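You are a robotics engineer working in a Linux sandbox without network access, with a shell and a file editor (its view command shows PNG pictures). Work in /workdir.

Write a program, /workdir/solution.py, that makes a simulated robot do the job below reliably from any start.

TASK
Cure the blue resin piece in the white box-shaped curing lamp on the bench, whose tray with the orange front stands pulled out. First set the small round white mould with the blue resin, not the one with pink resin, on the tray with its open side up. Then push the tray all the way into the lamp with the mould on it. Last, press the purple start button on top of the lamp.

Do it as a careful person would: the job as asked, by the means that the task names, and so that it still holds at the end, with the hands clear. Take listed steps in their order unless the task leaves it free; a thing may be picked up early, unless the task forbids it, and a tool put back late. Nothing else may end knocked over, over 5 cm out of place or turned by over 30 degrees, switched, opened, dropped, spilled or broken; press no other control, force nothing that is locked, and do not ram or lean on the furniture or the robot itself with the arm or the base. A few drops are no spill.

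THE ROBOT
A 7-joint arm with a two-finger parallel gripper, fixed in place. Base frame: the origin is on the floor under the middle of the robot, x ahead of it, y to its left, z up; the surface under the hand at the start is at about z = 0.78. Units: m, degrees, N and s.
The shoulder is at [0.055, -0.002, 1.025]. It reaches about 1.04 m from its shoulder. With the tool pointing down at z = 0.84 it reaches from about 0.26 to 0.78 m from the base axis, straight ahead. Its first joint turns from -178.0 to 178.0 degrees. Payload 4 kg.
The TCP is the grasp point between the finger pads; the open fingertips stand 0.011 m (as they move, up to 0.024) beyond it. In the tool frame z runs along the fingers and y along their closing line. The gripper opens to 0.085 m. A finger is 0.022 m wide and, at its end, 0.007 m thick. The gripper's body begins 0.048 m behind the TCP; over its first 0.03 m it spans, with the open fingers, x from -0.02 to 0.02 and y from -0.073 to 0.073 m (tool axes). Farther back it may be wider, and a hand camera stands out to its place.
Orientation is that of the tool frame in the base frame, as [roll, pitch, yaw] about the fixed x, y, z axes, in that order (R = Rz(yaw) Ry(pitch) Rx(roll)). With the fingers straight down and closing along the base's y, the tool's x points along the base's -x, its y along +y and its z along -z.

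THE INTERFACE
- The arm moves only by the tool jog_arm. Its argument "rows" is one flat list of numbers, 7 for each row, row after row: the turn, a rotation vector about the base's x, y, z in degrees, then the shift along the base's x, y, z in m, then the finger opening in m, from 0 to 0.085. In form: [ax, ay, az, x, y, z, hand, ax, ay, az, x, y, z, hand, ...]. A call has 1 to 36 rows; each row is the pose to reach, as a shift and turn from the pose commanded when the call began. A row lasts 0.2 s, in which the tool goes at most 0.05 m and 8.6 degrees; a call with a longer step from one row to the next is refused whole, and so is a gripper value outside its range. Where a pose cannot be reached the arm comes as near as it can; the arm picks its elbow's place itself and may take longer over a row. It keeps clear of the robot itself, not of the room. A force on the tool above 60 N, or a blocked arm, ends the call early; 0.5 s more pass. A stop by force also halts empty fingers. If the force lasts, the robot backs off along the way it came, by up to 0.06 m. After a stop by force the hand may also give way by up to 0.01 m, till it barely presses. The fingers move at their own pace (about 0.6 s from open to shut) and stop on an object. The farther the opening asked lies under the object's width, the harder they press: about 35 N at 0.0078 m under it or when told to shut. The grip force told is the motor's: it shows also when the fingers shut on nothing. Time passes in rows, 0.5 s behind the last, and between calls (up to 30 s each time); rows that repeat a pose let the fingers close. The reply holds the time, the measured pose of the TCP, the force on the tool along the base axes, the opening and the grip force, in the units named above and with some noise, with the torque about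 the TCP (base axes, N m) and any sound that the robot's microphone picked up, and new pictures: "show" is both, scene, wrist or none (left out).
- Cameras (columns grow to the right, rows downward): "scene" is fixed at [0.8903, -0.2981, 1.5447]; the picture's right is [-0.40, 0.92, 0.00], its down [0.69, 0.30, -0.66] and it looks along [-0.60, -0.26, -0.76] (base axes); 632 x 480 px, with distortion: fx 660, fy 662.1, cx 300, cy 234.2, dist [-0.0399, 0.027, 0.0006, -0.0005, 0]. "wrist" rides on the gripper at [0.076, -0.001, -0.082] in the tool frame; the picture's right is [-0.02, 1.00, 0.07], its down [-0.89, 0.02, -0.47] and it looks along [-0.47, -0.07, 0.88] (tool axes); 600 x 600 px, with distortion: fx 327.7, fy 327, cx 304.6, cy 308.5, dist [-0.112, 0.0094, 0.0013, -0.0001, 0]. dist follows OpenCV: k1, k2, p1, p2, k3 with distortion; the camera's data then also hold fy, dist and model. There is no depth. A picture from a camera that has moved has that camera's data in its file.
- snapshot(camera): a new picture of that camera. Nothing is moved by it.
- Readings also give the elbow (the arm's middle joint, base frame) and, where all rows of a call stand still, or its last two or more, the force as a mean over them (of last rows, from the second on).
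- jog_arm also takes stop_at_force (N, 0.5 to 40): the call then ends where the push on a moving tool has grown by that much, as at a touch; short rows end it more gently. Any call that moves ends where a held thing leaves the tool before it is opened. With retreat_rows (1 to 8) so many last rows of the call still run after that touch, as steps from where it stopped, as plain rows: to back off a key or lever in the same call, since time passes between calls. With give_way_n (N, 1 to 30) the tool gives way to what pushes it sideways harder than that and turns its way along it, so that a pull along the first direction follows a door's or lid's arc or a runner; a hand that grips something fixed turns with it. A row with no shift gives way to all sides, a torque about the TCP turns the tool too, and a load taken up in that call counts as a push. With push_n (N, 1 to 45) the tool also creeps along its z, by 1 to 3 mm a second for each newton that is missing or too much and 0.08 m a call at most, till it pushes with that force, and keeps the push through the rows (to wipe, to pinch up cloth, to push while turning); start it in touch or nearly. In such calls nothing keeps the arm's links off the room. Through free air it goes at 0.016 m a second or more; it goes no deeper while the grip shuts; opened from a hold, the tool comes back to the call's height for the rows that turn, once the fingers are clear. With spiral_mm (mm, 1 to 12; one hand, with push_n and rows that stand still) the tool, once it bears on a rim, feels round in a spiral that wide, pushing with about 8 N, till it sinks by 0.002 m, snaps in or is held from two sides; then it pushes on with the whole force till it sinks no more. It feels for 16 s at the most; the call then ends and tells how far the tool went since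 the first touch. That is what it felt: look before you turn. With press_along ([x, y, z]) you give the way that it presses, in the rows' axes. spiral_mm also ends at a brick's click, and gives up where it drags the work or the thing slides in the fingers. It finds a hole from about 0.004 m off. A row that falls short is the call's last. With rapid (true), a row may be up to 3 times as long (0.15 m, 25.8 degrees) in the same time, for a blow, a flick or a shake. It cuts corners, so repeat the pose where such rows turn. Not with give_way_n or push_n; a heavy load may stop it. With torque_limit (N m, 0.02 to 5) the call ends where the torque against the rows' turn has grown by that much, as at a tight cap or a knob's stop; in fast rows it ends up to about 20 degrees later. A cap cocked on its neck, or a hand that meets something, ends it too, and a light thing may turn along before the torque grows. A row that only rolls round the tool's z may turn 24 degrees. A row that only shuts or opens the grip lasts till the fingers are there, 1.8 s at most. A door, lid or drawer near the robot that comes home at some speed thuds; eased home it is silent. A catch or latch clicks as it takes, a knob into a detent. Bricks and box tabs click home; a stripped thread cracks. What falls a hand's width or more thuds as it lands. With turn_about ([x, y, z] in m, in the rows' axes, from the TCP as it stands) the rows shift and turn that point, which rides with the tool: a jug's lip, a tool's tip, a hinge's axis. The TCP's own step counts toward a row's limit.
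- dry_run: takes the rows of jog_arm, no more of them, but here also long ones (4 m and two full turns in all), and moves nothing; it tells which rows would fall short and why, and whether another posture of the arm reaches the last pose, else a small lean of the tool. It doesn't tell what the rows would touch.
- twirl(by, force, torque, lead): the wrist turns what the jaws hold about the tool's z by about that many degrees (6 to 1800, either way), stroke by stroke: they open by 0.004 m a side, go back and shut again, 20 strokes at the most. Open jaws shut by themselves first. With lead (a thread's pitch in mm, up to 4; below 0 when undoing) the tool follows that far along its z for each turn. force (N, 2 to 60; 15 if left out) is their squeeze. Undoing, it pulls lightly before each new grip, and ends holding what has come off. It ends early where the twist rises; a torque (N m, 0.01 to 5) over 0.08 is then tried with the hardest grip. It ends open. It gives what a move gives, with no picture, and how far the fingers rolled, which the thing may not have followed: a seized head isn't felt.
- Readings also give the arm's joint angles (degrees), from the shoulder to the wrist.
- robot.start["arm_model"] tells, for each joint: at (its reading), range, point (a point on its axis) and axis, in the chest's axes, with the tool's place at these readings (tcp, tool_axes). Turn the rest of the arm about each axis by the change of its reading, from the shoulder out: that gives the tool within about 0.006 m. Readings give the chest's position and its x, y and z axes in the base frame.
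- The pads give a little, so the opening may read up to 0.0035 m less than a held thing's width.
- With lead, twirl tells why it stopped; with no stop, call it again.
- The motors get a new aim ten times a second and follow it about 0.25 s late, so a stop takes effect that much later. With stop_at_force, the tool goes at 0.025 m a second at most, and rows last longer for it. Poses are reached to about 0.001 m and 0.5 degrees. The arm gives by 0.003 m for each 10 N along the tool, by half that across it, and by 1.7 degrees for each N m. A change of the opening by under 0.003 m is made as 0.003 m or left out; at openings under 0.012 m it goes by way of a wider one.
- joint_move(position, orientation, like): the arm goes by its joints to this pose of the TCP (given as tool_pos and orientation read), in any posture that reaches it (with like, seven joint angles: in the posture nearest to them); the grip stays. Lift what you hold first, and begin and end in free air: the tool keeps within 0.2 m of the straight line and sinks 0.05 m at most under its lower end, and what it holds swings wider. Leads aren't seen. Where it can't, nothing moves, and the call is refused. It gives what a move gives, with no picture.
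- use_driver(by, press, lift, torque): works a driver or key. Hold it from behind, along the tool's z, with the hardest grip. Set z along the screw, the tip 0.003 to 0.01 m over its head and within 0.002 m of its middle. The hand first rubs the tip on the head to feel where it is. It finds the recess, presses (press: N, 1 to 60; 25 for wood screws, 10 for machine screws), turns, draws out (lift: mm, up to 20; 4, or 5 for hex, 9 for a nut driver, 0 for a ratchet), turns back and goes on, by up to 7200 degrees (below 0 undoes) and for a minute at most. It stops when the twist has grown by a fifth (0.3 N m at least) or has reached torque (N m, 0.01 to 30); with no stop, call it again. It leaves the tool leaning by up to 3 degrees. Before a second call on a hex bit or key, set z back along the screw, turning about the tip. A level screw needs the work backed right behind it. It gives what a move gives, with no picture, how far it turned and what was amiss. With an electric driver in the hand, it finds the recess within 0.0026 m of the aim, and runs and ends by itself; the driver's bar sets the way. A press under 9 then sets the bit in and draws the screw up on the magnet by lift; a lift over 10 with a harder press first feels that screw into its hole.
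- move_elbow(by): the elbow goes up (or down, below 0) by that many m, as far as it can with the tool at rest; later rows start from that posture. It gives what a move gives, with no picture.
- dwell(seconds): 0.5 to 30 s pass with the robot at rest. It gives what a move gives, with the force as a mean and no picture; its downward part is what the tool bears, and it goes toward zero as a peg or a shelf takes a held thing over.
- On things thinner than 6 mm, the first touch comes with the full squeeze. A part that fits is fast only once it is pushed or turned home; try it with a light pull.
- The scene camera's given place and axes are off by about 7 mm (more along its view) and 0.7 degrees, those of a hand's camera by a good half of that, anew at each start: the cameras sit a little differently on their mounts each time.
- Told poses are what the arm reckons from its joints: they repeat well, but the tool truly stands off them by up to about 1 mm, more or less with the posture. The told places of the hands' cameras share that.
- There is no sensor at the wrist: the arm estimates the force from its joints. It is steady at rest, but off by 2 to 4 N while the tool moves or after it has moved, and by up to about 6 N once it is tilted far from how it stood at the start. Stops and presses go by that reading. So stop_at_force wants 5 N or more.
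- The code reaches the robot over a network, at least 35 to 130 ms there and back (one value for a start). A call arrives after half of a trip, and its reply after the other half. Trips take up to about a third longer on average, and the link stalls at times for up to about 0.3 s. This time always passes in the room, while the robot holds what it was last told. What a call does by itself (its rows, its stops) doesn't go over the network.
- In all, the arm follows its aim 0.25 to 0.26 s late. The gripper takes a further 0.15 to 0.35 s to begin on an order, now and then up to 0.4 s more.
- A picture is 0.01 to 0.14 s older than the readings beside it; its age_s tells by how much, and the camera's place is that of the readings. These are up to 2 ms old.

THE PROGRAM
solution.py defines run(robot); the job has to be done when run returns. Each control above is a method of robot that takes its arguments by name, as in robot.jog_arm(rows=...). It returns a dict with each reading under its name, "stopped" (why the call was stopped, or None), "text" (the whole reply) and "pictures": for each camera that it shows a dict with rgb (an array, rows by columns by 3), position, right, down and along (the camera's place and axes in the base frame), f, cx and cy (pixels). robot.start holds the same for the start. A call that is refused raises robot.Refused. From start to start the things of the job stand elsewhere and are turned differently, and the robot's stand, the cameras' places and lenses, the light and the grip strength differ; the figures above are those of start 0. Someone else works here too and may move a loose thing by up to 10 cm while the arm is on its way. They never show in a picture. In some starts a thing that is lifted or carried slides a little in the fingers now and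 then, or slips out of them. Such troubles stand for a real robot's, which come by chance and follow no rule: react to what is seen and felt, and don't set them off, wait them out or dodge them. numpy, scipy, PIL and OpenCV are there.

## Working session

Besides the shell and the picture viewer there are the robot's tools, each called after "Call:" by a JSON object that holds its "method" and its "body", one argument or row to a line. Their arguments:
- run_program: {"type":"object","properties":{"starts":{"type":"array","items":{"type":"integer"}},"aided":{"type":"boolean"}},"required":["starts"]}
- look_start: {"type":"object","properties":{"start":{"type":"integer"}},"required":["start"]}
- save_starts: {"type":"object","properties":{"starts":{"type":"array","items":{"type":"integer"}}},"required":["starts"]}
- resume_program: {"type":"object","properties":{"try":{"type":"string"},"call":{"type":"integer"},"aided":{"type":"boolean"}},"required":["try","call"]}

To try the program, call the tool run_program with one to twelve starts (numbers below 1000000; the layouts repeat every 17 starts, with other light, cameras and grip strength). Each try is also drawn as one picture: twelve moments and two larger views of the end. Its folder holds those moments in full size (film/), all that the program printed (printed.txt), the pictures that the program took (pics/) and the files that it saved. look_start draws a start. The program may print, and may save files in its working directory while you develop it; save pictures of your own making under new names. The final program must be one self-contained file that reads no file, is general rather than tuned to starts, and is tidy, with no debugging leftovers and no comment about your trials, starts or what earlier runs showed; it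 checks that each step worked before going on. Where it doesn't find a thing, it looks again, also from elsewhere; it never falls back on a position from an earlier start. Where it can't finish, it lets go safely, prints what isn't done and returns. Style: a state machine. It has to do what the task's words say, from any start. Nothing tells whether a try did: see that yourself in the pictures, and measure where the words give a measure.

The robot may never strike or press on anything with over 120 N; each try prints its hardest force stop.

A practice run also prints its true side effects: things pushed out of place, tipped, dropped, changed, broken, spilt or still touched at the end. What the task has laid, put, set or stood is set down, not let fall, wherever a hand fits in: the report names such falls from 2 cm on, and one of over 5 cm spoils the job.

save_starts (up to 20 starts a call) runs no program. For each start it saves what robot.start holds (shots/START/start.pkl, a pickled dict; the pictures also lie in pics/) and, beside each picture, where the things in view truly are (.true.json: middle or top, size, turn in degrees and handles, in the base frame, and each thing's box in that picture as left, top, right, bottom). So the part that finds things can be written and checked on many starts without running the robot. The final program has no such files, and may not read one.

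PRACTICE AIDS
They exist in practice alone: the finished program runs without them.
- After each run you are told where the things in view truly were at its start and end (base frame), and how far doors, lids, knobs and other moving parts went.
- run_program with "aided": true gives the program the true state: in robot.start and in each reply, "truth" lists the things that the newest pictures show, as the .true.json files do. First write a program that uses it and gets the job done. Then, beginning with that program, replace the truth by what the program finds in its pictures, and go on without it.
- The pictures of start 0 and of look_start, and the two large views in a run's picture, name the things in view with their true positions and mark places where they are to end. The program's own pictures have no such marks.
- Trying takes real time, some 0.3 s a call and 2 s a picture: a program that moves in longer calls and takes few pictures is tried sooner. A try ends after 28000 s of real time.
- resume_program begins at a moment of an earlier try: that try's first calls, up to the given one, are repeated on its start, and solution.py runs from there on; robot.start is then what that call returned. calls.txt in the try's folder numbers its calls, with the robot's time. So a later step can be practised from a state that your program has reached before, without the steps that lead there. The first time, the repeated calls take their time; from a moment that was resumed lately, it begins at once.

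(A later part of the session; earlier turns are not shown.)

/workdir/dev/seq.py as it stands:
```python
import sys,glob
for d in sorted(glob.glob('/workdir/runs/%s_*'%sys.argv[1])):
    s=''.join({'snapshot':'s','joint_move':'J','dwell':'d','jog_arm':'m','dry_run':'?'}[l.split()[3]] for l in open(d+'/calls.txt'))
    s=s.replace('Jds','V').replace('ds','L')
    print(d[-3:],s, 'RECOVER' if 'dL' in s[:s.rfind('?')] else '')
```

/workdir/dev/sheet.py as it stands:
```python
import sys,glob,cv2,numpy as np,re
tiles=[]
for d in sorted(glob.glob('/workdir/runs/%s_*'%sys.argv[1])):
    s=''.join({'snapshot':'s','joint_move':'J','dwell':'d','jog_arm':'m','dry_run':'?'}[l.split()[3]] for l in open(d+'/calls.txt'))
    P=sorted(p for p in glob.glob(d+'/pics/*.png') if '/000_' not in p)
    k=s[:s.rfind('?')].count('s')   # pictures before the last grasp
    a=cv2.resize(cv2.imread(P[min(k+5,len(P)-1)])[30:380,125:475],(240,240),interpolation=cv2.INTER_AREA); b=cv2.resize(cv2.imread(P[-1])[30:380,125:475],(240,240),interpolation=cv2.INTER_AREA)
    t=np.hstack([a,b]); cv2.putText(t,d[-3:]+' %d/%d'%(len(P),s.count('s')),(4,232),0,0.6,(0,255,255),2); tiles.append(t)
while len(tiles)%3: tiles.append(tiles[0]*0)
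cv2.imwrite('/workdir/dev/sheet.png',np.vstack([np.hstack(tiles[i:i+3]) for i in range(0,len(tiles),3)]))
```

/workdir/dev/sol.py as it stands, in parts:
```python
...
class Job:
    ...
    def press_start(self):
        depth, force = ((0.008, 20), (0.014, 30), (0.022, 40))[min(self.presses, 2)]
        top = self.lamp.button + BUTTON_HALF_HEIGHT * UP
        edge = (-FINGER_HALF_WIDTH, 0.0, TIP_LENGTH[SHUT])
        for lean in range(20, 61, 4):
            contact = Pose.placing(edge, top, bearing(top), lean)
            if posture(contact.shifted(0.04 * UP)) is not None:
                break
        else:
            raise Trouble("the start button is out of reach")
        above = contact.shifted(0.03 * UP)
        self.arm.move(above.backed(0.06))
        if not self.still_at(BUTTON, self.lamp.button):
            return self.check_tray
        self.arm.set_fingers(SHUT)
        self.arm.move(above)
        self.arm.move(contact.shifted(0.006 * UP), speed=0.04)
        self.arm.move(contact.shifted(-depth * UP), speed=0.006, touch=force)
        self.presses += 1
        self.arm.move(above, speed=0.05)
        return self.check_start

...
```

View /workdir/dev/sheet.png

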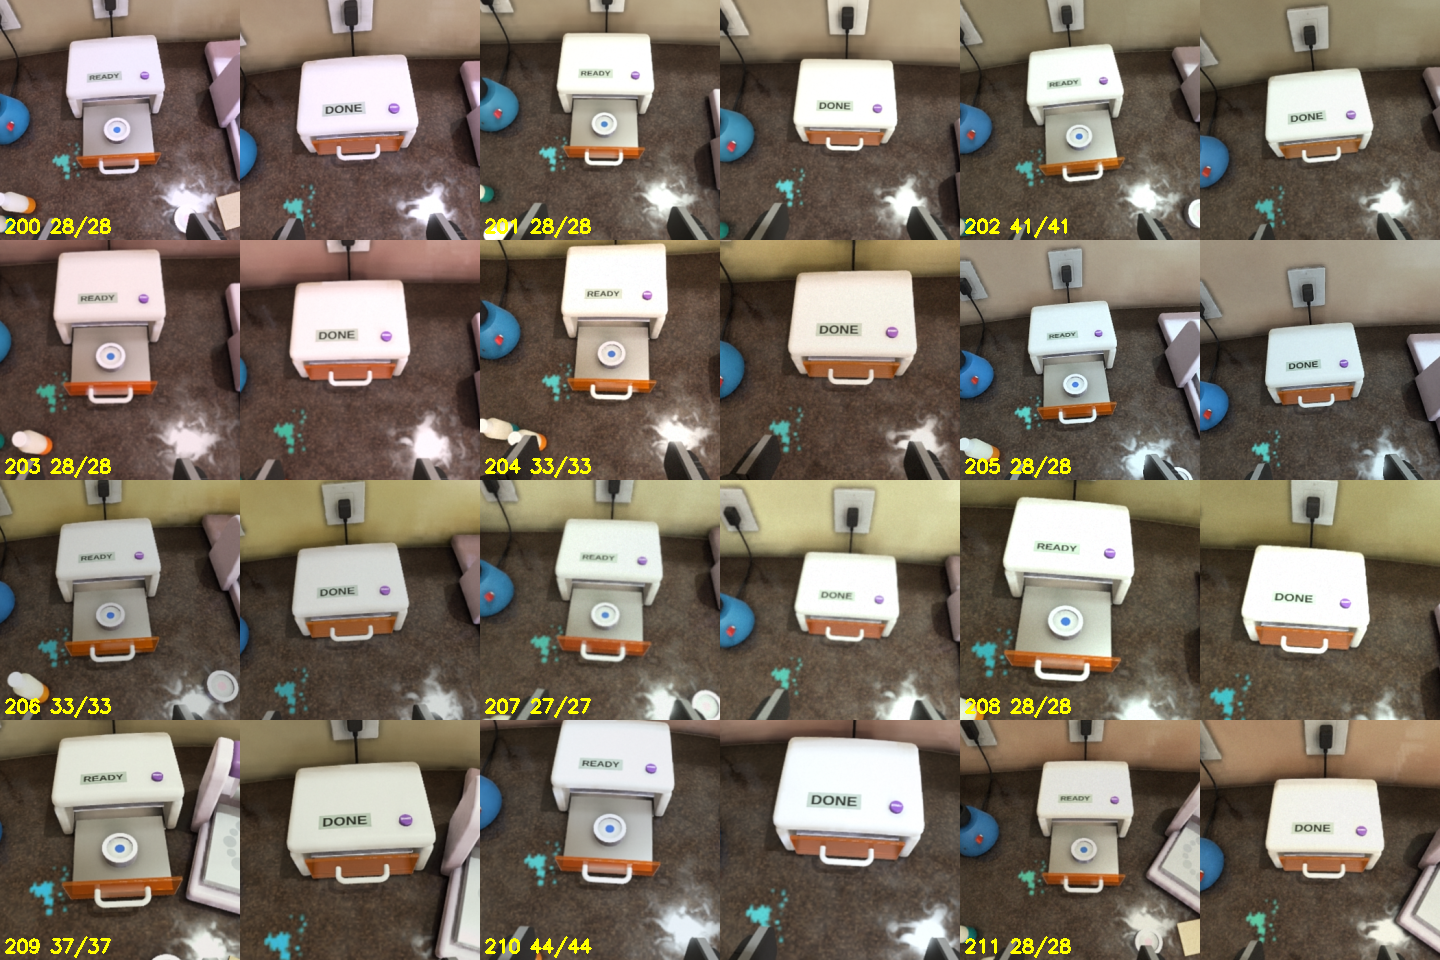

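Call:
{"method": "run_program", "body": {
  "starts": [212,213,214,215,216,5017,23456,77001,140322,365000,612345,999001]
}}

```text
start 212: the program ran to its end; ended at 236 s after 112 calls; force stops 0; side effects: none; picture: runs/020_start212/film.png
truly, at the start (base frame, m): resin mould middle [0.194, -0.385, 0.787], turned -93.0 degrees; resin curing lamp tray top top [0.575, -0.489, 0.789], turned -130.0 degrees; resin curing lamp tray middle [0.557, -0.475, 0.794], slid to 0.125 (shut 0.0, open 0.125); resin curing lamp start button middle [0.601, -0.59, 0.866], slid to -0.0 (shut 0.0, open 0.003); resin mould middle [0.336, -0.537, 0.787], turned -40.0 degrees
truly, at the end (base frame, m): resin curing lamp tray middle [0.655, -0.556, 0.794], slid to 0.0 (shut 0.0, open 0.125); resin curing lamp start button middle [0.603, -0.591, 0.866], slid to -0.0 (shut 0.0, open 0.003); paint bottle middle [0.506, -0.285, 0.828], turned -36.0 degrees; resin mould middle [0.336, -0.537, 0.787], turned -40.0 degrees; resin curing lamp middle [0.68, -0.577, 0.821], turned -130.0 degrees; paint bottle middle [0.59, -0.176, 0.828], turned -40.0 degrees; paint shaker power switch middle [0.744, -0.322, 0.825], turned to -0.0 degrees (shut 0.0, open 48.0); paint shaker cup middle [0.805, -0.317, 0.855], turned to 0.0 degrees (shut 0.0, open 360.0); leather patch middle [0.279, -0.612, 0.78], turned -28.0 degrees; paint shaker middle [0.805, -0.317, 0.811], turned -130.0 degrees; embossing roller bed middle [0.371, -0.775, 0.817], slid to 0.0 (shut 0.0, open 0.175); bead dish middle [0.672, -0.094, 0.799], turned -40.0 degrees; resin curing lamp plug middle [0.806, -0.684, 0.889], turned -130.0 degrees; resin curing lamp cord middle [0.781, -0.663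, 0.809]
truly, parts that move: resin curing lamp tray slides from 0 (shut) to 125 (open) mm: 125 at the start, -0 to 125 on the way, 0 at the end; resin curing lamp start button slides from 0 (shut) to 3 (open) mm: -0 at the start, -0 to 3 on the way, -0 at the end; stamping top drawer slides from 0 (shut) to 390 (open) mm: 0 at the start, 0 to 0 on the way, 0 at the end; paint shaker power switch turns from 0 (shut) to 48 (open) degrees: -0 at the start, -0 to -0 on the way, -0 at the end; embossing roller bed slides from 0 (shut) to 175 (open) mm: 0 at the start, 0 to 0 on the way, 0 at the end; embossing roller crank turns from 0 (shut) to 450 (open) degrees: 0 at the start, 0 to 0 on the way, 0 at the end; paint shaker cup turns from 0 (shut) to 360 (open) degrees: 0 at the start, 0 to 0 on the way, 0 at the end
Done: the mould is on the tray, the tray is in and the lamp was started.

start 213: the program ran to its end; ended at 242 s after 110 calls; force stops 0; side effects: none; picture: runs/020_start213/film.png
truly, at the start (base frame, m): resin mould middle [0.159, -0.31, 0.781], turned 9.0 degrees; resin curing lamp tray top top [0.48, -0.619, 0.783], turned -139.0 degrees; resin curing lamp tray middle [0.464, -0.602, 0.788], slid to 0.125 (shut 0.0, open 0.125); resin curing lamp start button middle [0.49, -0.723, 0.86], slid to -0.0 (shut 0.0, open 0.003); resin mould middle [0.123, -0.5, 0.781], turned -49.0 degrees; leather patch middle [0.048, -0.582, 0.775], turned -38.0 degrees
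truly, at the end (base frame, m): resin curing lamp tray middle [0.548, -0.698, 0.788], slid to 0.0 (shut 0.0, open 0.125); resin curing lamp start button middle [0.492, -0.725, 0.86], slid to -0.0 (shut 0.0, open 0.003); paint bottle middle [0.523, -0.408, 0.822], turned -70.0 degrees; resin curing lamp middle [0.57, -0.723, 0.815], turned -139.0 degrees; paint bottle middle [0.543, -0.311, 0.822], turned -49.0 degrees; paint shaker power switch middle [0.673, -0.48, 0.819], turned to -0.0 degrees (shut 0.0, open 48.0); resin mould middle [0.123, -0.5, 0.781], turned -49.0 degrees; paint shaker cup middle [0.733, -0.484, 0.85], turned to 0.0 degrees (shut 0.0, open 360.0); embossing roller bed middle [0.122, -0.694, 0.811], slid to 0.0 (shut 0.0, open 0.175); embossing roller middle [0.165, -0.779, 0.835], turned -153.0 degrees; paint shaker middle [0.733, -0.484, 0.805], turned -139.0 degrees; embossing roller crank middle [0.141, -0.791, 0.851], turned to 0.0 degrees (shut 0.0, open 450.0); stamping top drawer middle [0.251, -0.431, 0.635], slid to 0.0 (shut 0.0, open 0.39); resin curing lamp plug middle [0.678, -0.846, 0.883], turned -139.0 degrees; leather patch middle [0.048, -0.582, 0.775], turned -38.0 degrees; resin curing lamp cord middle [0.658, -0.823, 0.803]
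truly, parts that move: resin curing lamp tray slides from 0 (shut) to 125 (open) mm: 125 at the start, -0 to 125 on the way, 0 at the end; resin curing lamp start button slides from 0 (shut) to 3 (open) mm: -0 at the start, -0 to 3 on the way, -0 at the end; embossing roller bed slides from 0 (shut) to 175 (open) mm: 0 at the start, 0 to 0 on the way, 0 at the end; stamping top drawer slides from 0 (shut) to 390 (open) mm: 0 at the start, 0 to 0 on the way, 0 at the end; paint shaker power switch turns from 0 (shut) to 48 (open) degrees: -0 at the start, -0 to -0 on the way, -0 at the end; embossing roller crank turns from 0 (shut) to 450 (open) degrees: 0 at the start, 0 to 0 on the way, 0 at the end; paint shaker cup turns from 0 (shut) to 360 (open) degrees: 0 at the start, 0 to 0 on the way, 0 at the end; stamping second drawer slides from 0 (shut) to 390 (open) mm: 0 at the start, 0 to 0 on the way, 0 at the end
Done: the mould is on the tray, the tray is in and the lamp was started.

start 214: the program ran to its end; ended at 218 s after 103 calls; force stops 0; side effects: none; picture: runs/020_start214/film.png
truly, at the start (base frame, m): resin mould middle [0.461, -0.424, 0.795], turned 70.0 degrees; resin curing lamp tray top top [0.517, -0.6, 0.797], turned -133.0 degrees; resin curing lamp tray middle [0.501, -0.584, 0.803], slid to 0.1197 (shut 0.0, open 0.125); resin curing lamp start button middle [0.534, -0.698, 0.875], slid to -0.0 (shut 0.0, open 0.003); paint bottle middle [0.439, -0.311, 0.836], turned -18.0 degrees; paint bottle middle [0.592, -0.318, 0.836], turned -1.0 degrees; bead dish middle [0.632, -0.207, 0.807], turned -43.0 degrees; lid middle [0.714, -0.113, 0.866], turned -133.0 degrees; pony bead jar middle [0.714, -0.113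, 0.829], turned -133.0 degrees
truly, at the end (base frame, m): resin curing lamp tray middle [0.589, -0.667, 0.803], slid to 0.0 (shut 0.0, open 0.125); resin curing lamp start button middle [0.535, -0.699, 0.874], slid to -0.0 (shut 0.0, open 0.003); paint bottle middle [0.439, -0.311, 0.836], turned -18.0 degrees; paint bottle middle [0.592, -0.318, 0.836], turned -1.0 degrees; resin mould middle [0.218, -0.633, 0.795], turned -43.0 degrees; resin curing lamp middle [0.613, -0.69, 0.83], turned -133.0 degrees; paint shaker power switch middle [0.692, -0.439, 0.834], turned to -0.0 degrees (shut 0.0, open 48.0); paint shaker cup middle [0.753, -0.437, 0.864], turned to 0.0 degrees (shut 0.0, open 360.0); paint shaker middle [0.753, -0.437, 0.82], turned -133.0 degrees; leather patch middle [0.152, -0.722, 0.789], turned -32.0 degrees; bead dish middle [0.632, -0.207, 0.807], turned -43.0 degrees; embossing roller bed middle [0.24, -0.873, 0.825], slid to 0.0 (shut 0.0, open 0.175); resin curing lamp plug middle [0.734, -0.803, 0.898], turned -133.0 degrees
truly, parts that move: resin curing lamp tray slides from 0 (shut) to 125 (open) mm: 119.7 at the start, -0 to 119.7 on the way, 0 at the end; resin curing lamp start button slides from 0 (shut) to 3 (open) mm: -0 at the start, -0 to 3 on the way, -0 at the end; paint shaker power switch turns from 0 (shut) to 48 (open) degrees: -0 at the start, -0 to -0 on the way, -0 at the end; paint shaker cup turns from 0 (shut) to 360 (open) degrees: 0 at the start, 0 to 0 on the way, 0 at the end; embossing roller bed slides from 0 (shut) to 175 (open) mm: 0 at the start, 0 to 0 on the way, 0 at the end; embossing roller crank turns from 0 (shut) to 450 (open) degrees: 0 at the start, 0 to 0 on the way, 0 at the end
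Done: the mould is on the tray, the tray is in and the lamp was started.

start 215: the program ran to its end; ended at 263 s after 129 calls; force stops 0; side effects: none; picture: runs/020_start215/film.png
truly, at the start (base frame, m): resin mould middle [0.331, -0.618, 0.787], turned -125.0 degrees; resin curing lamp tray top top [0.532, -0.537, 0.789], turned -133.0 degrees; resin curing lamp tray middle [0.515, -0.521, 0.794], slid to 0.1218 (shut 0.0, open 0.125); resin curing lamp start button middle [0.55, -0.637, 0.866], slid to -0.0 (shut 0.0, open 0.003); resin mould middle [0.222, -0.583, 0.787], turned -43.0 degrees; paint bottle middle [0.486, -0.316, 0.828], turned 10.0 degrees; leather patch middle [0.155, -0.671, 0.781], turned -32.0 degrees
truly, at the end (base frame, m): resin curing lamp tray middle [0.605, -0.606, 0.794], slid to 0.0 (shut 0.0, open 0.125); resin curing lamp start button middle [0.552, -0.638, 0.866], slid to -0.0 (shut 0.0, open 0.003); paint bottle middle [0.486, -0.316, 0.828], turned 10.0 degrees; resin curing lamp middle [0.629, -0.629, 0.822], turned -134.0 degrees; paint shaker power switch middle [0.709, -0.378, 0.826], turned to -0.0 degrees (shut 0.0, open 48.0); resin mould middle [0.222, -0.583, 0.787], turned -43.0 degrees; paint shaker cup middle [0.769, -0.376, 0.856], turned to 0.0 degrees (shut 0.0, open 360.0); paint shaker middle [0.769, -0.376, 0.812], turned -133.0 degrees; resin curing lamp plug middle [0.749, -0.742, 0.889], turned -133.0 degrees; resin curing lamp cord middle [0.726, -0.72, 0.809]; leather patch middle [0.155, -0.671, 0.781], turned -32.0 degrees; bead dish middle [0.65, -0.146, 0.8], turned -43.0 degrees; embossing roller bed middle [0.242, -0.823, 0.817], slid to 0.0 (shut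 0.0, open 0.175)
truly, parts that move: resin curing lamp tray slides from 0 (shut) to 125 (open) mm: 121.8 at the start, -0 to 121.8 on the way, 0 at the end; resin curing lamp start button slides from 0 (shut) to 3 (open) mm: -0 at the start, -0 to 3 on the way, -0 at the end; paint shaker power switch turns from 0 (shut) to 48 (open) degrees: -0 at the start, -0 to -0 on the way, -0 at the end; embossing roller bed slides from 0 (shut) to 175 (open) mm: 0 at the start, 0 to 0 on the way, 0 at the end; embossing roller crank turns from 0 (shut) to 450 (open) degrees: 0 at the start, 0 to 0 on the way, 0 at the end; paint shaker cup turns from 0 (shut) to 360 (open) degrees: 0 at the start, 0 to 0 on the way, 0 at the end; badge press die slides from 0 (shut) to 100 (open) mm: 100 at the start, 100 to 100 on the way, 100 at the end
Done: the mould is on the tray, the tray is in and the lamp was started.

start 216: the program ran to its end; ended at 237 s after 109 calls; force stops 0; side effects: none; picture: runs/020_start216/film.png
truly, at the start (base frame, m): resin mould middle [0.081, -0.443, 0.787], turned 134.0 degrees; resin curing lamp tray top top [0.413, -0.63, 0.789], turned -140.0 degrees; resin curing lamp tray middle [0.398, -0.612, 0.794], slid to 0.1146 (shut 0.0, open 0.125); resin curing lamp start button middle [0.414, -0.726, 0.866], slid to -0.0 (shut 0.0, open 0.003); resin mould middle [0.101, -0.629, 0.787], turned -50.0 degrees
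truly, at the end (base frame, m): resin curing lamp tray middle [0.473, -0.702, 0.794], slid to 0.0 (shut 0.0, open 0.125); resin curing lamp start button middle [0.416, -0.727, 0.866], slid to -0.0 (shut 0.0, open 0.003); paint bottle middle [0.394, -0.314, 0.828], turned -29.0 degrees; paint bottle middle [0.48, -0.34, 0.828], turned -58.0 degrees; resin curing lamp middle [0.494, -0.727, 0.821], turned -140.0 degrees; paint shaker power switch middle [0.603, -0.487, 0.825], turned to -0.0 degrees (shut 0.0, open 48.0); resin mould middle [0.101, -0.629, 0.787], turned -50.0 degrees; paint shaker cup middle [0.663, -0.493, 0.856], turned to 0.0 degrees (shut 0.0, open 360.0); paint shaker middle [0.663, -0.493, 0.811], turned -140.0 degrees; leather patch middle [0.024, -0.708, 0.781], turned -39.0 degrees; resin curing lamp plug middle [0.599, -0.854, 0.889], turned -140.0 degrees; resin curing lamp cord middle [0.579, -0.83, 0.809]; embossing roller bed middle [0.093, -0.87, 0.817], slid to 0.0 (shut 0.0, open 0.175)
truly, parts that move: resin curing lamp tray slides from 0 (shut) to 125 (open) mm: 114.6 at the start, -0 to 114.6 on the way, 0 at the end; resin curing lamp start button slides from 0 (shut) to 3 (open) mm: -0 at the start, -0 to 3 on the way, -0 at the end; paint shaker power switch turns from 0 (shut) to 48 (open) degrees: -0 at the start, -0 to -0 on the way, -0 at the end; stamping top drawer slides from 0 (shut) to 390 (open) mm: 0 at the start, 0 to 0 on the way, 0 at the end; paint shaker cup turns from 0 (shut) to 360 (open) degrees: 0 at the start, 0 to 0 on the way, 0 at the end; embossing roller bed slides from 0 (shut) to 175 (open) mm: 0 at the start, 0 to 0 on the way, 0 at the end; embossing roller crank turns from 0 (shut) to 450 (open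) degrees: 0 at the start, 0 to 0 on the way, 0 at the end
Done: the mould is on the tray, the tray is in and the lamp was started.

start 5017: the program ran to its end; ended at 232 s after 106 calls; force stops 0; side effects: none; picture: runs/020_start5017/film.png
truly, at the start (base frame, m): resin mould middle [0.332, -0.374, 0.787], turned 130.0 degrees; resin curing lamp tray top top [0.454, -0.555, 0.789], turned -134.0 degrees; resin curing lamp tray middle [0.438, -0.539, 0.795], slid to 0.125 (shut 0.0, open 0.125); resin curing lamp start button middle [0.474, -0.657, 0.866], slid to -0.0 (shut 0.0, open 0.003); resin mould middle [0.212, -0.585, 0.787], turned -44.0 degrees
truly, at the end (base frame, m): resin curing lamp tray middle [0.528, -0.626, 0.795], slid to 0.0 (shut 0.0, open 0.125); resin curing lamp start button middle [0.474, -0.657, 0.866], slid to -0.0 (shut 0.0, open 0.003); paint bottle middle [0.446, -0.353, 0.828], turned -18.0 degrees; resin mould middle [0.212, -0.585, 0.787], turned -44.0 degrees; paint bottle middle [0.512, -0.253, 0.828], turned -57.0 degrees; resin curing lamp middle [0.551, -0.649, 0.822], turned -134.0 degrees; paint shaker power switch middle [0.635, -0.4, 0.826], turned to -0.0 degrees (shut 0.0, open 48.0); leather patch middle [0.144, -0.672, 0.781], turned -33.0 degrees; paint shaker cup middle [0.696, -0.399, 0.856], turned to 0.0 degrees (shut 0.0, open 360.0); paint shaker middle [0.696, -0.399, 0.812], turned -134.0 degrees; bead dish middle [0.579, -0.167, 0.799], turned -44.0 degrees; embossing roller bed middle [0.23, -0.825, 0.817], slid to 0.0 (shut 0.0, open 0.175); resin curing lamp plug middle [0.671, -0.765, 0.89], turned -134.0 degrees
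truly, parts that move: resin curing lamp tray slides from 0 (shut) to 125 (open) mm: 125 at the start, -0 to 125 on the way, 0 at the end; resin curing lamp start button slides from 0 (shut) to 3 (open) mm: -0 at the start, -0 to 3 on the way, -0 at the end; paint shaker power switch turns from 0 (shut) to 48 (open) degrees: -0 at the start, -0 to -0 on the way, -0 at the end; embossing roller bed slides from 0 (shut) to 175 (open) mm: 0 at the start, 0 to 0 on the way, 0 at the end; embossing roller crank turns from 0 (shut) to 450 (open) degrees: 0 at the start, 0 to 0 on the way, 0 at the end; paint shaker cup turns from 0 (shut) to 360 (open) degrees: 0 at the start, 0 to 0 on the way, 0 at the end
Done: the mould is on the tray, the tray is in and the lamp was started.

start 23456: the program ran to its end; ended at 240 s after 115 calls; force stops 0; side effects: none; picture: runs/020_start23456/film.png
truly, at the start (base frame, m): resin mould middle [0.269, -0.235, 0.786], turned -63.0 degrees; resin curing lamp tray top top [0.545, -0.558, 0.788], turned -133.0 degrees; resin curing lamp tray middle [0.528, -0.542, 0.793], slid to 0.1206 (shut 0.0, open 0.125); resin curing lamp start button middle [0.562, -0.657, 0.865], slid to -0.0 (shut 0.0, open 0.003)
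truly, at the end (base frame, m): resin mould middle [0.633, -0.641, 0.796], turned -105.0 degrees; resin curing lamp tray middle [0.617, -0.627, 0.793], slid to 0.0 (shut 0.0, open 0.125); resin curing lamp start button middle [0.564, -0.658, 0.865], slid to -0.0 (shut 0.0, open 0.003); resin mould middle [0.313, -0.52, 0.786], turned -43.0 degrees; paint bottle middle [0.572, -0.304, 0.827], turned -40.0 degrees; resin curing lamp middle [0.641, -0.649, 0.82], turned -134.0 degrees; paint shaker power switch middle [0.721, -0.398, 0.824], turned to -0.0 degrees (shut 0.0, open 48.0); paint bottle middle [0.576, -0.243, 0.827], turned -43.0 degrees; leather patch middle [0.246, -0.608, 0.78], turned -32.0 degrees; paint shaker cup middle [0.781, -0.396, 0.855], turned to 0.0 degrees (shut 0.0, open 360.0); paint shaker middle [0.781, -0.396, 0.81], turned -133.0 degrees; embossing roller bed middle [0.291, -0.785, 0.816], slid to 0.0 (shut 0.0, open 0.175); stamping top drawer middle [0.296, -0.389, 0.64], slid to 0.0 (shut 0.0, open 0.39); resin curing lamp plug middle [0.761, -0.763, 0.888], turned -133.0 degrees; leather patch middle [0.162, -0.667, 0.78], turned -50.0 degrees; resin curing lamp cord middle [0.737, -0.741, 0.808]
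truly, parts that move: resin curing lamp tray slides from 0 (shut) to 125 (open) mm: 120.6 at the start, -0 to 120.6 on the way, 0 at the end; resin curing lamp start button slides from 0 (shut) to 3 (open) mm: -0 at the start, -0 to 2.1 on the way, -0 at the end; stamping top drawer slides from 0 (shut) to 390 (open) mm: 0 at the start, 0 to 0 on the way, 0 at the end; paint shaker power switch turns from 0 (shut) to 48 (open) degrees: -0 at the start, -0 to -0 on the way, -0 at the end; embossing roller bed slides from 0 (shut) to 175 (open) mm: 0 at the start, 0 to 0 on the way, 0 at the end; embossing roller crank turns from 0 (shut) to 450 (open) degrees: 0 at the start, 0 to 0 on the way, 0 at the end; paint shaker cup turns from 0 (shut) to 360 (open) degrees: 0 at the start, 0 to 0 on the way, 0 at the end; stamping second drawer slides from 0 (shut) to 390 (open) mm: 0 at the start, 0 to 0 on the way, 0 at the end
Done: the mould is on the tray, the tray is in and the lamp was started.

start 77001: the program ran to its end; ended at 233 s after 112 calls; force stops 0; side effects: none; picture: runs/020_start77001/film.png
truly, at the start (base frame, m): resin mould middle [0.194, -0.385, 0.787], turned -93.0 degrees; resin curing lamp tray top top [0.575, -0.489, 0.789], turned -130.0 degrees; resin curing lamp tray middle [0.557, -0.475, 0.794], slid to 0.125 (shut 0.0, open 0.125); resin curing lamp start button middle [0.601, -0.59, 0.866], slid to -0.0 (shut 0.0, open 0.003); paint bottle middle [0.59, -0.176, 0.828], turned -40.0 degrees; paint bottle middle [0.506, -0.285, 0.828], turned -36.0 degrees
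truly, at the end (base frame, m): resin curing lamp tray middle [0.655, -0.556, 0.794], slid to 0.0 (shut 0.0, open 0.125); resin curing lamp start button middle [0.603, -0.591, 0.866], slid to -0.0 (shut 0.0, open 0.003); paint bottle middle [0.506, -0.285, 0.828], turned -36.0 degrees; resin mould middle [0.336, -0.537, 0.787], turned -40.0 degrees; resin curing lamp middle [0.68, -0.578, 0.821], turned -130.0 degrees; paint bottle middle [0.59, -0.176, 0.828], turned -40.0 degrees; paint shaker power switch middle [0.744, -0.322, 0.825], turned to -0.0 degrees (shut 0.0, open 48.0); leather patch middle [0.279, -0.612, 0.78], turned -28.0 degrees; paint shaker cup middle [0.805, -0.317, 0.855], turned to 0.0 degrees (shut 0.0, open 360.0); paint shaker middle [0.805, -0.317, 0.811], turned -130.0 degrees; stamping top drawer middle [0.32, -0.338, 0.64], slid to 0.0 (shut 0.0, open 0.39); embossing roller bed middle [0.371, -0.775, 0.817], slid to 0.0 (shut 0.0, open 0.175); bead dish middle [0.672, -0.094, 0.799], turned -40.0 degrees; resin curing lamp plug middle [0.806, -0.684, 0.889], turned -130.0 degrees; resin curing lamp cord middle [0.781, -0.663, 0.809]
truly, parts that move: resin curing lamp tray slides from 0 (shut) to 125 (open) mm: 125 at the start, -0 to 125 on the way, 0 at the end; resin curing lamp start button slides from 0 (shut) to 3 (open) mm: -0 at the start, -0 to 3 on the way, -0 at the end; paint shaker power switch turns from 0 (shut) to 48 (open) degrees: -0 at the start, -0 to -0 on the way, -0 at the end; stamping top drawer slides from 0 (shut) to 390 (open) mm: 0 at the start, 0 to 0 on the way, 0 at the end; embossing roller bed slides from 0 (shut) to 175 (open) mm: 0 at the start, 0 to 0 on the way, 0 at the end; embossing roller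 crank turns from 0 (shut) to 450 (open) degrees: 0 at the start, 0 to 0 on the way, 0 at the end; paint shaker cup turns from 0 (shut) to 360 (open) degrees: 0 at the start, 0 to 0 on the way, 0 at the end; stamping second drawer slides from 0 (shut) to 390 (open) mm: 0 at the start, 0 to 0 on the way, 0 at the end
Done: the mould is on the tray, the tray is in and the lamp was started.

start 140322: the program ran to its end; ended at 252 s after 109 calls; force stops 0; side effects: none; picture: runs/020_start140322/film.png
truly, at the start (base frame, m): resin mould middle [0.241, -0.192, 0.797], turned -94.0 degrees; resin curing lamp tray top top [0.468, -0.529, 0.799], turned -134.0 degrees; resin curing lamp tray middle [0.452, -0.513, 0.804], slid to 0.125 (shut 0.0, open 0.125); resin curing lamp start button middle [0.487, -0.631, 0.876], slid to -0.0 (shut 0.0, open 0.003); paint bottle middle [0.468, -0.201, 0.838], turned -3.0 degrees; lid middle [0.679, -0.049, 0.868], turned -134.0 degrees; bead dish middle [0.595, -0.142, 0.81], turned -44.0 degrees; paint bottle middle [0.447, -0.327, 0.838], turned -43.0 degrees; pony bead jar middle [0.679, -0.049, 0.83], turned -134.0 degrees; brush water pot middle [0.751, -0.162, 0.836], turned -44.0 degrees; paint shaker power switch middle [0.65, -0.375, 0.835], turned to -0.0 degrees (shut 0.0, open 48.0)
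truly, at the end (base frame, m): resin curing lamp tray middle [0.543, -0.601, 0.804], slid to 0.0 (shut 0.0, open 0.125); resin curing lamp start button middle [0.489, -0.631, 0.876], slid to -0.0 (shut 0.0, open 0.003); paint bottle middle [0.447, -0.327, 0.838], turned -43.0 degrees; paint bottle middle [0.468, -0.201, 0.838], turned -3.0 degrees; resin curing lamp middle [0.566, -0.624, 0.831], turned -135.0 degrees; paint shaker power switch middle [0.65, -0.375, 0.835], turned to -0.0 degrees (shut 0.0, open 48.0); paint shaker cup middle [0.711, -0.374, 0.865], turned to 0.0 degrees (shut 0.0, open 360.0); embossing roller bed middle [0.134, -0.692, 0.827], slid to 0.0 (shut 0.0, open 0.175); paint shaker middle [0.711, -0.374, 0.821], turned -134.0 degrees; leather patch middle [0.049, -0.539, 0.79], turned -33.0 degrees; embossing roller middle [0.202, -0.758, 0.851], turned -134.0 degrees; embossing roller crank middle [0.184, -0.778, 0.867], turned to 0.0 degrees (shut 0.0, open 450.0); bead dish middle [0.595, -0.142, 0.81], turned -44.0 degrees; resin curing lamp plug middle [0.684, -0.74, 0.899], turned -134.0 degrees
truly, parts that move: resin curing lamp tray slides from 0 (shut) to 125 (open) mm: 125 at the start, -0 to 125 on the way, 0 at the end; resin curing lamp start button slides from 0 (shut) to 3 (open) mm: -0 at the start, -0 to 3 on the way, -0 at the end; paint shaker power switch turns from 0 (shut) to 48 (open) degrees: -0 at the start, -0 to -0 on the way, -0 at the end; embossing roller bed slides from 0 (shut) to 175 (open) mm: 0 at the start, 0 to 0 on the way, 0 at the end; embossing roller crank turns from 0 (shut) to 450 (open) degrees: 0 at the start, 0 to 0 on the way, 0 at the end; paint shaker cup turns from 0 (shut) to 360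 (open) degrees: 0 at the start, 0 to 0 on the way, 0 at the end
Done: the mould is on the tray, the tray is in and the lamp was started.

start 365000: the program ran to its end; ended at 229 s after 106 calls; force stops 0; side effects: none; picture: runs/020_start365000/film.png
truly, at the start (base frame, m): resin mould middle [0.461, -0.424, 0.795], turned 70.0 degrees; resin curing lamp tray top top [0.517, -0.6, 0.797], turned -133.0 degrees; resin curing lamp tray middle [0.5, -0.584, 0.803], slid to 0.1197 (shut 0.0, open 0.125); resin curing lamp start button middle [0.534, -0.698, 0.875], slid to -0.0 (shut 0.0, open 0.003); paint bottle middle [0.439, -0.311, 0.836], turned -18.0 degrees; paint bottle middle [0.592, -0.318, 0.836], turned -1.0 degrees; bead dish middle [0.632, -0.207, 0.807], turned -43.0 degrees; lid middle [0.714, -0.113, 0.866], turned -133.0 degrees
truly, at the end (base frame, m): resin mould middle [0.604, -0.682, 0.805], turned 84.0 degrees; resin curing lamp tray middle [0.589, -0.667, 0.803], slid to 0.0 (shut 0.0, open 0.125); resin curing lamp start button middle [0.535, -0.699, 0.875], slid to -0.0 (shut 0.0, open 0.003); paint bottle middle [0.439, -0.311, 0.836], turned -18.0 degrees; paint bottle middle [0.592, -0.318, 0.836], turned -1.0 degrees; resin mould middle [0.218, -0.633, 0.795], turned -43.0 degrees; resin curing lamp middle [0.613, -0.69, 0.83], turned -133.0 degrees; paint shaker power switch middle [0.692, -0.439, 0.834], turned to -0.0 degrees (shut 0.0, open 48.0); paint shaker cup middle [0.752, -0.437, 0.864], turned to 0.0 degrees (shut 0.0, open 360.0); paint shaker middle [0.752, -0.437, 0.82], turned -133.0 degrees; leather patch middle [0.152, -0.722, 0.789], turned -32.0 degrees; bead dish middle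 [0.632, -0.207, 0.807], turned -43.0 degrees; resin curing lamp plug middle [0.734, -0.803, 0.898], turned -133.0 degrees; resin curing lamp cord middle [0.71, -0.781, 0.818]; embossing roller bed middle [0.24, -0.873, 0.825], slid to 0.0 (shut 0.0, open 0.175)
truly, parts that move: resin curing lamp tray slides from 0 (shut) to 125 (open) mm: 119.7 at the start, -0 to 119.7 on the way, 0 at the end; resin curing lamp start button slides from 0 (shut) to 3 (open) mm: -0 at the start, -0 to 3 on the way, -0 at the end; paint shaker power switch turns from 0 (shut) to 48 (open) degrees: -0 at the start, -0 to -0 on the way, -0 at the end; paint shaker cup turns from 0 (shut) to 360 (open) degrees: 0 at the start, 0 to 0 on the way, 0 at the end; embossing roller bed slides from 0 (shut) to 175 (open) mm: 0 at the start, 0 to 0 on the way, 0 at the end; embossing roller crank turns from 0 (shut) to 450 (open) degrees: 0 at the start, 0 to 0 on the way, 0 at the end
Done: the mould is on the tray, the tray is in and the lamp was started.

start 612345: the program ran to its end; ended at 265 s after 132 calls; force stops 0; side effects: none; picture: runs/020_start612345/film.png
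truly, at the start (base frame, m): resin mould middle [0.372, -0.174, 0.796], turned -106.0 degrees; resin curing lamp tray top top [0.52, -0.554, 0.798], turned -130.0 degrees; resin curing lamp tray middle [0.502, -0.539, 0.803], slid to 0.1208 (shut 0.0, open 0.125); resin curing lamp start button middle [0.544, -0.651, 0.875], slid to -0.0 (shut 0.0, open 0.003); leather patch middle [0.248, -0.541, 0.79], turned -65.0 degrees; resin mould middle [0.336, -0.471, 0.796], turned -40.0 degrees; leather patch middle [0.196, -0.628, 0.79], turned -47.0 degrees; paint bottle middle [0.472, -0.259, 0.837], turned -47.0 degrees; embossing roller bed middle [0.37, -0.696, 0.826], slid to 0.0 (shut 0.0, open 0.175)
truly, at the end (base frame, m): resin curing lamp tray middle [0.596, -0.618, 0.803], slid to 0.0 (shut 0.0, open 0.125); resin curing lamp start button middle [0.545, -0.653, 0.875], slid to -0.0 (shut 0.0, open 0.003); resin mould middle [0.336, -0.471, 0.796], turned -40.0 degrees; paint bottle middle [0.472, -0.259, 0.837], turned -47.0 degrees; leather patch middle [0.248, -0.541, 0.79], turned -65.0 degrees; embossing roller bed middle [0.37, -0.696, 0.826], slid to 0.0 (shut 0.0, open 0.175); resin curing lamp middle [0.622, -0.638, 0.831], turned -129.0 degrees; paint bottle middle [0.529, -0.237, 0.837], turned -40.0 degrees; paint shaker power switch middle [0.685, -0.382, 0.835], turned to -0.0 degrees (shut 0.0, open 48.0); embossing roller crank middle [0.395, -0.791, 0.866], turned to 0.0 degrees (shut 0.0, open 450.0); leather patch middle [0.196, -0.628, 0.79], turned -47.0 degrees; embossing roller middle [0.418, -0.777, 0.851], turned -149.0 degrees; paint shaker cup middle [0.745, -0.377, 0.865], turned to 0.0 degrees (shut 0.0, open 360.0);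 paint shaker middle [0.745, -0.377, 0.821], turned -130.0 degrees; bead dish middle [0.61, -0.155, 0.808], turned -40.0 degrees; resin curing lamp plug middle [0.749, -0.743, 0.898], turned -130.0 degrees
truly, parts that move: resin curing lamp tray slides from 0 (shut) to 125 (open) mm: 120.8 at the start, -0 to 120.8 on the way, 0 at the end; resin curing lamp start button slides from 0 (shut) to 3 (open) mm: -0 at the start, -0 to 3 on the way, -0 at the end; embossing roller bed slides from 0 (shut) to 175 (open) mm: 0 at the start, 0 to 0 on the way, 0 at the end; paint shaker power switch turns from 0 (shut) to 48 (open) degrees: -0 at the start, -0 to -0 on the way, -0 at the end; paint shaker cup turns from 0 (shut) to 360 (open) degrees: 0 at the start, 0 to 0 on the way, 0 at the end; embossing roller crank turns from 0 (shut) to 450 (open) degrees: 0 at the start, 0 to 0 on the way, 0 at the end
Done: the mould is on the tray, the tray is in and the lamp was started.

start 999001: the program ran to its end; ended at 272 s after 141 calls; force stops 0; side effects: none; picture: runs/020_start999001/film.png
truly, at the start (base frame, m): resin mould middle [0.269, -0.235, 0.786], turned -63.0 degrees; resin curing lamp tray top top [0.544, -0.558, 0.788], turned -134.0 degrees; resin curing lamp tray middle [0.528, -0.542, 0.793], slid to 0.1206 (shut 0.0, open 0.125); resin curing lamp start button middle [0.561, -0.657, 0.865], slid to -0.0 (shut 0.0, open 0.003); paint bottle middle [0.575, -0.243, 0.827], turned -44.0 degrees; paint bottle middle [0.572, -0.305, 0.827], turned -40.0 degrees
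truly, at the end (base frame, m): resin curing lamp tray middle [0.617, -0.626, 0.793], slid to 0.0 (shut 0.0, open 0.125); resin curing lamp start button middle [0.563, -0.658, 0.865], slid to -0.0 (shut 0.0, open 0.003); resin mould middle [0.312, -0.52, 0.786], turned -44.0 degrees; paint bottle middle [0.572, -0.305, 0.827], turned -40.0 degrees; resin curing lamp middle [0.64, -0.649, 0.82], turned -134.0 degrees; paint bottle middle [0.575, -0.243, 0.827], turned -44.0 degrees; paint shaker power switch middle [0.721, -0.398, 0.824], turned to -0.0 degrees (shut 0.0, open 48.0); leather patch middle [0.245, -0.608, 0.78], turned -33.0 degrees; paint shaker cup middle [0.781, -0.397, 0.855], turned to 0.0 degrees (shut 0.0, open 360.0); paint shaker middle [0.781, -0.397, 0.81], turned -134.0 degrees; embossing roller bed middle [0.291, -0.785, 0.816], slid to 0.0 (shut 0.0, open 0.175); resin curing lamp plug middle [0.76, -0.763, 0.888], turned -134.0 degrees; leather patch middle [0.162, -0.667, 0.78], turned -51.0 degrees; resin curing lamp cord middle [0.737, -0.741, 0.808]; embossing roller middle [0.361, -0.85, 0.84], turned -133.0 degrees; bead dish middle [0.662, -0.166, 0.8], turned -44.0 degrees
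truly, parts that move: resin curing lamp tray slides from 0 (shut) to 125 (open) mm: 120.6 at the start, -0 to 120.6 on the way, 0 at the end; resin curing lamp start button slides from 0 (shut) to 3 (open) mm: -0 at the start, -0 to 3 on the way, -0 at the end; paint shaker power switch turns from 0 (shut) to 48 (open) degrees: -0 at the start, -0 to -0 on the way, -0 at the end; stamping top drawer slides from 0 (shut) to 390 (open) mm: 0 at the start, 0 to 0 on the way, 0 at the end; embossing roller bed slides from 0 (shut) to 175 (open) mm: 0 at the start, 0 to 0 on the way, 0 at the end; embossing roller crank turns from 0 (shut) to 450 (open) degrees: 0 at the start, 0 to 0 on the way, 0 at the end; paint shaker cup turns from 0 (shut) to 360 (open) degrees: 0 at the start, 0 to 0 on the way, 0 at the end
Done: the mould is on the tray, the tray is in and the lamp was started.
```

```bash
cd /workdir && sed -i "s/d\[-3:\]/d.split('start')[-1]/" dev/seq.py dev/sheet.py && python3 dev/seq.py 020 && python3 dev/sheet.py 020; tail -24 runs/020_start23456/calls.txt | head -14 | tr '\n' ';'; echo; tail -24 runs/019_start200/calls.txt | head -14| tr '\n' ';'; echo; for f in runs/01[13]_*/out.txt; do awk '/STATE press_start/{p=1;n=0} p{n++; if(n==6||n==7) printf "%s | ", substr($0,10,64)} /STATE check_start/{p=0}' $f; echo; done
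```

```text
140322 sVVVVVsVVVVVJ?mLmmmLmmmmmmmLmmmmmmVVVmLmmmmmmVVVmLmmmmmmmVdLdLdLdL 
212 sVVVVVsJmLVVVVJ?mLmmmLmmmmmmmLmmmmmmVVVmLmmmmmmVVVmLmmmmmmmVdLdLdLdL 
213 sVVVVVsVVVVVJ?mLmmmLmmmmmmmLmmmmmmmVVVmLmmmmmmVVVmLmmmmmmmVdLdLdLdL 
214 sVVVVVsVVVVJ?mLmmmLmmmmmmmLmmmmmmVVVmLmmmmmmVVVmLmmmmmmmVdLdLdL 
215 sVVVVVsVVVVJ?mLsmmVVVVVJ?mLmmmLmmmmmmmLmmmmmmVVVmLmmmmmmVVVmLmmmmmmmVdLdLdLdL 
216 sVVVVVsVVVVVJ?mLmmmLmmmmmmmLmmmmmmVVVmLmmmmmmVVVmLmmmmmmmVdLdLdLdL 
23456 sVVVVVsJmLVVJmLVJ?mLmmmLmmmmmmmLmmmmmmVVVmLmmmmmmVVVmLmmmmmmmVdLdLdLdL 
365000 sVVVVVsVVVVJ?mLmmmLmmmmmmmLmmmmmmVVVmLmmmmmmVVVmLmmmmmmmVdLdLdLdL 
5017 sVVVVVsVVVVJ?mLmmmLmmmmmmmLmmmmmmVVVmLmmmmmmVVVmLmmmmmmmVdLdLdLdL 
612345 sVVVVVsVVVVVJ?mLsmmVVVVVJ?mLmmmLmmmmmmmLmmmmmmVVVmLmmmmmmVVVmLmmmmmmmVdLdLdLdL 
77001 sVVVVVsJmLVVVVJ?mLmmmLmmmmmmmLmmmmmmVVVmLmmmmmmVVVmLmmmmmmmVdLdLdLdL 
999001 sVVVVVsJmLVVVVVJ?mLsmmJmLVVVVJ?mLmmmLmmmmmmmLmmmmmmVVVmLmmmmmmVVVmLmmmmmmmVdLdLdLdL 
88 184.1 s dwell;89 184.2 s snapshot;90 186.3 s jog_arm;91 187.7 s jog_arm;92 189.1 s jog_arm;93 192.1 s jog_arm;94 193.5 s jog_arm;95 194.5 s jog_arm;96 196.1 s jog_arm;97 199.5 s joint_move;98 200.6 s dwell;99 200.7 s snapshot;100 209.3 s dwell;101 210.4 s dwell;
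88 183.1 s dwell;89 183.1 s snapshot;90 185.1 s jog_arm;91 186.4 s jog_arm;92 187.7 s jog_arm;93 190.7 s jog_arm;94 192.2 s jog_arm;95 193.1 s jog_arm;96 194.7 s jog_arm;97 198.0 s joint_move;98 199.1 s dwell;99 199.2 s snapshot;100 207.7 s dwell;101 208.8 s dwell;
280.7 [0.5146, -0.6146, 0.9079] F [0.3, -0.9, 3.1] w 0.0 24.7 [- | 283.6 [0.5143, -0.6144, 0.898] F [-0.3, 0.9, 5.0] w 0.0 21.3 [-4 | 
262.4 [0.5336, -0.6963, 0.9089] F [0.4, 0.6, -1.0] w 0.0 22.1 [- | 265.4 [0.5333, -0.6967, 0.8998] F [-1.9, 1.3, 5.0] w 0.0 16.5 [- | 
172.8 [0.5521, -0.6374, 0.9014] F [1.5, 0.1, 1.0] w 0.0 19.6 [-4 | 175.8 [0.5522, -0.6378, 0.8917] F [1.2, 1.2, 5.2] w 0.0 14.7 [-4 | 
219.6 [0.415, -0.7276, 0.9021] F [-1.7, -1.2, 0.4] w 0.0 31.1 [- | 222.8 [0.4147, -0.7276, 0.8916] F [-2.5, -1.2, 4.9] w 0.0 29.0 [ | 
176.3 [0.5622, -0.6568, 0.901] F [-1.6, -0.8, 0.9] w 0.0 18.4 [- | 179.3 [0.562, -0.657, 0.8905] F [-0.3, 0.2, 5.7] w 0.0 11.9 [-48 | 
188.7 [0.616, -0.5692, 0.9038] F [-1.3, -0.4, 0.0] w 0.0 22.9 [- | 191.6 [0.6158, -0.5692, 0.893] F [-1.2, -0.9, 4.8] w 0.0 18.1 [- | 
291.0 [0.465, -0.7393, 0.9115] F [-0.4, -3.6, -2.1] w 0.0 19.7 [ | 294.0 [0.4649, -0.7394, 0.9003] F [-1.6, -2.9, 2.1] w 0.0 14.8 [ | 
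211.1 [0.5147, -0.6156, 0.9091] F [-0.8, 2.2, 1.2] w 0.0 31.7 [- | 214.0 [0.5149, -0.6157, 0.8982] F [0.2, -0.2, 6.2] w 0.0 32.6 [- | 
352.8 [0.5888, -0.6417, 0.903] F [1.7, 0.6, 1.0] w 0.0 20.4 [-47 | 355.8 [0.5888, -0.6416, 0.8929] F [0.7, 0.1, 4.5] w 0.0 15.1 [-4 | 
272.0 [0.4881, -0.6964, 0.896] F [2.2, 0.0, 1.1] w 0.0 21.4 [-48 | 274.9 [0.4883, -0.6965, 0.8861] F [0.7, 1.5, 5.5] w 0.0 15.9 [-4 | 
175.8 [0.477, -0.6608, 0.9024] F [-1.4, -1.0, -1.6] w 0.0 29.7 [ | 178.8 [0.4768, -0.6609, 0.8927] F [-3.0, 0.8, 3.0] w 0.0 27.0 [- | 
178.8 [0.4664, -0.6675, 0.9062] F [-1.4, -1.6, -0.8] w 0.0 25.9  | 181.8 [0.467, -0.668, 0.8957] F [-2.4, -2.6, 3.7] w 0.0 22.5 [-5 | 
177.1 [0.4645, -0.7394, 0.9112] F [1.2, 0.9, 0.0] w 0.0 32.0 [-5 | 180.1 [0.4649, -0.7394, 0.9001] F [0.6, 1.3, 4.8] w 0.0 34.4 [-5 | 
184.1 [0.4143, -0.7271, 0.9025] F [-2.7, -1.5, 1.6] w 0.0 31.2 [ | 187.0 [0.4146, -0.7273, 0.8917] F [-1.8, -0.7, 5.1] w 0.0 28.9 [ | 
182.1 [0.5015, -0.6826, 0.9056] F [1.8, 1.0, 1.7] w 0.0 22.2 [-5 | 185.0 [0.5015, -0.6829, 0.8958] F [1.1, 1.9, 6.0] w 0.0 17.1 [-5 | 
194.3 [0.4894, -0.6337, 0.9124] F [0.5, 0.7, -1.8] w 0.0 27.0 [- | 197.3 [0.4892, -0.6343, 0.9022] F [0.9, 1.0, 3.1] w 0.0 23.8 [-4 | 
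242.5 [0.544, -0.6504, 0.9121] F [-1.4, -0.2, 0.3] w 0.0 33.0 [- | 245.5 [0.5436, -0.651, 0.9019] F [-2.2, 0.0, 6.2] w 0.0 30.5 [-4 | 
191.1 [0.4645, -0.6657, 0.9059] F [-0.5, -0.8, -1.3] w 0.0 27.0  | 194.1 [0.4643, -0.6657, 0.8944] F [-1.3, 0.8, 3.1] w 0.0 23.9 [- | 
188.7 [0.466, -0.6663, 0.9052] F [0.5, -0.1, 1.8] w 0.0 18.4 [-5 | 191.8 [0.4655, -0.6661, 0.8951] F [-0.2, 4.3, 5.1] w 0.0 13.5 [- | 
179.8 [0.6033, -0.5909, 0.9007] F [-2.1, -2.4, 0.4] w 0.0 29.2 [ | 182.7 [0.6029, -0.5907, 0.8916] F [-2.7, 0.3, 6.0] w 0.0 27.2 [- | 
```

View /workdir/dev/sheet.png

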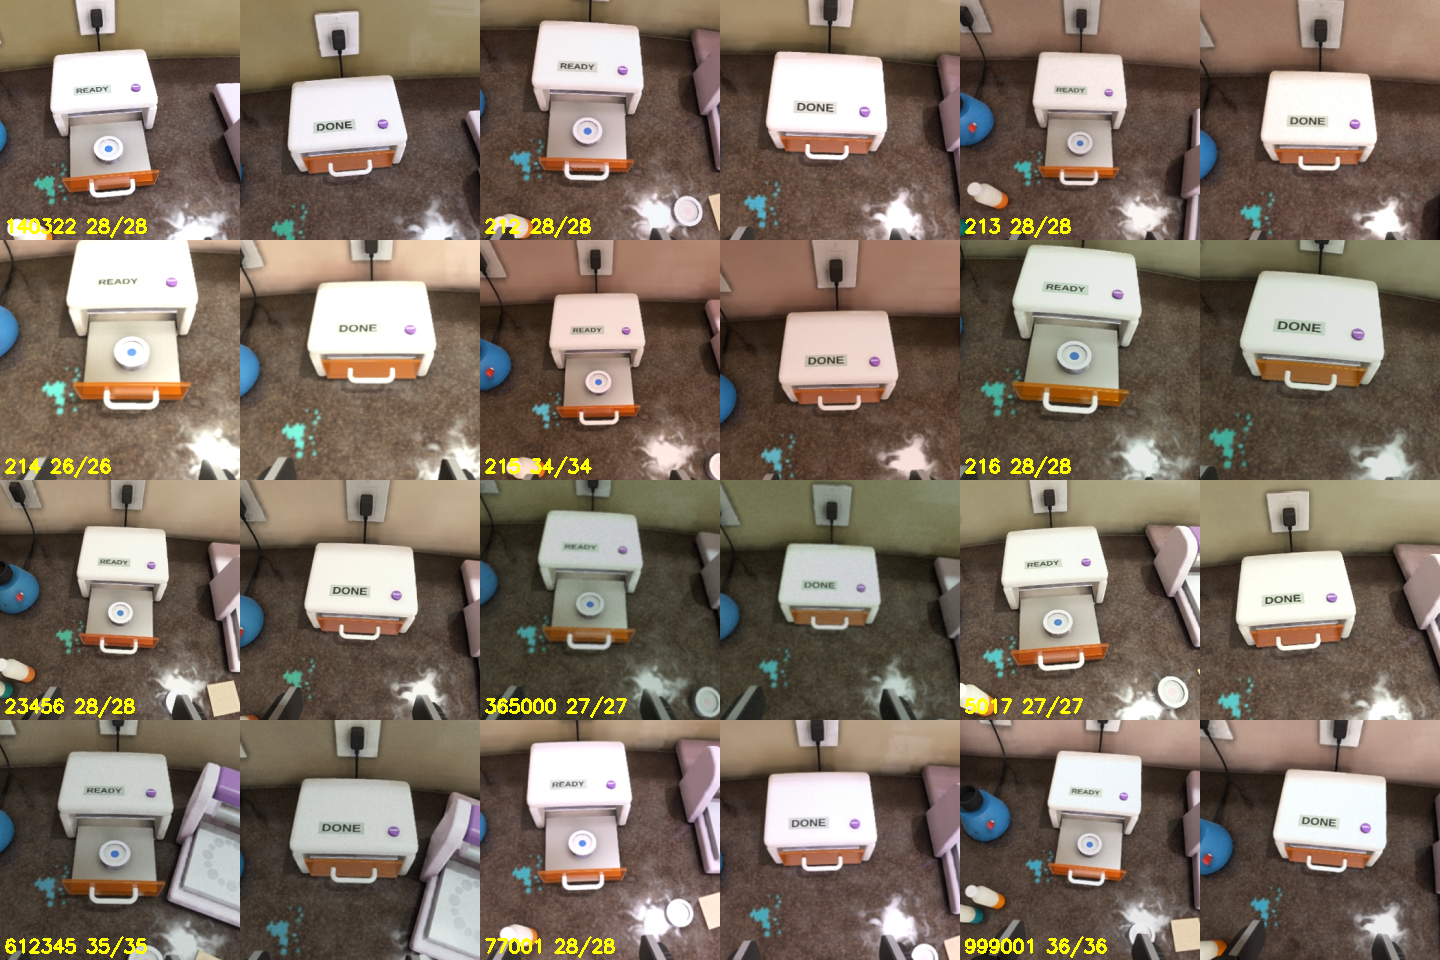

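```bash
cd /workdir && sed 's/((0.008, 20), (0.014, 30)/((0.001, 20), (0.014, 30)/' dev/sol.py | cat - dev/debug_tail.py > solution.py && grep -n "(0.014, 30)" solution.py
```

```text
949:        depth, force = ((0.001, 20), (0.014, 30), (0.022, 40))[min(self.presses, 2)]
```

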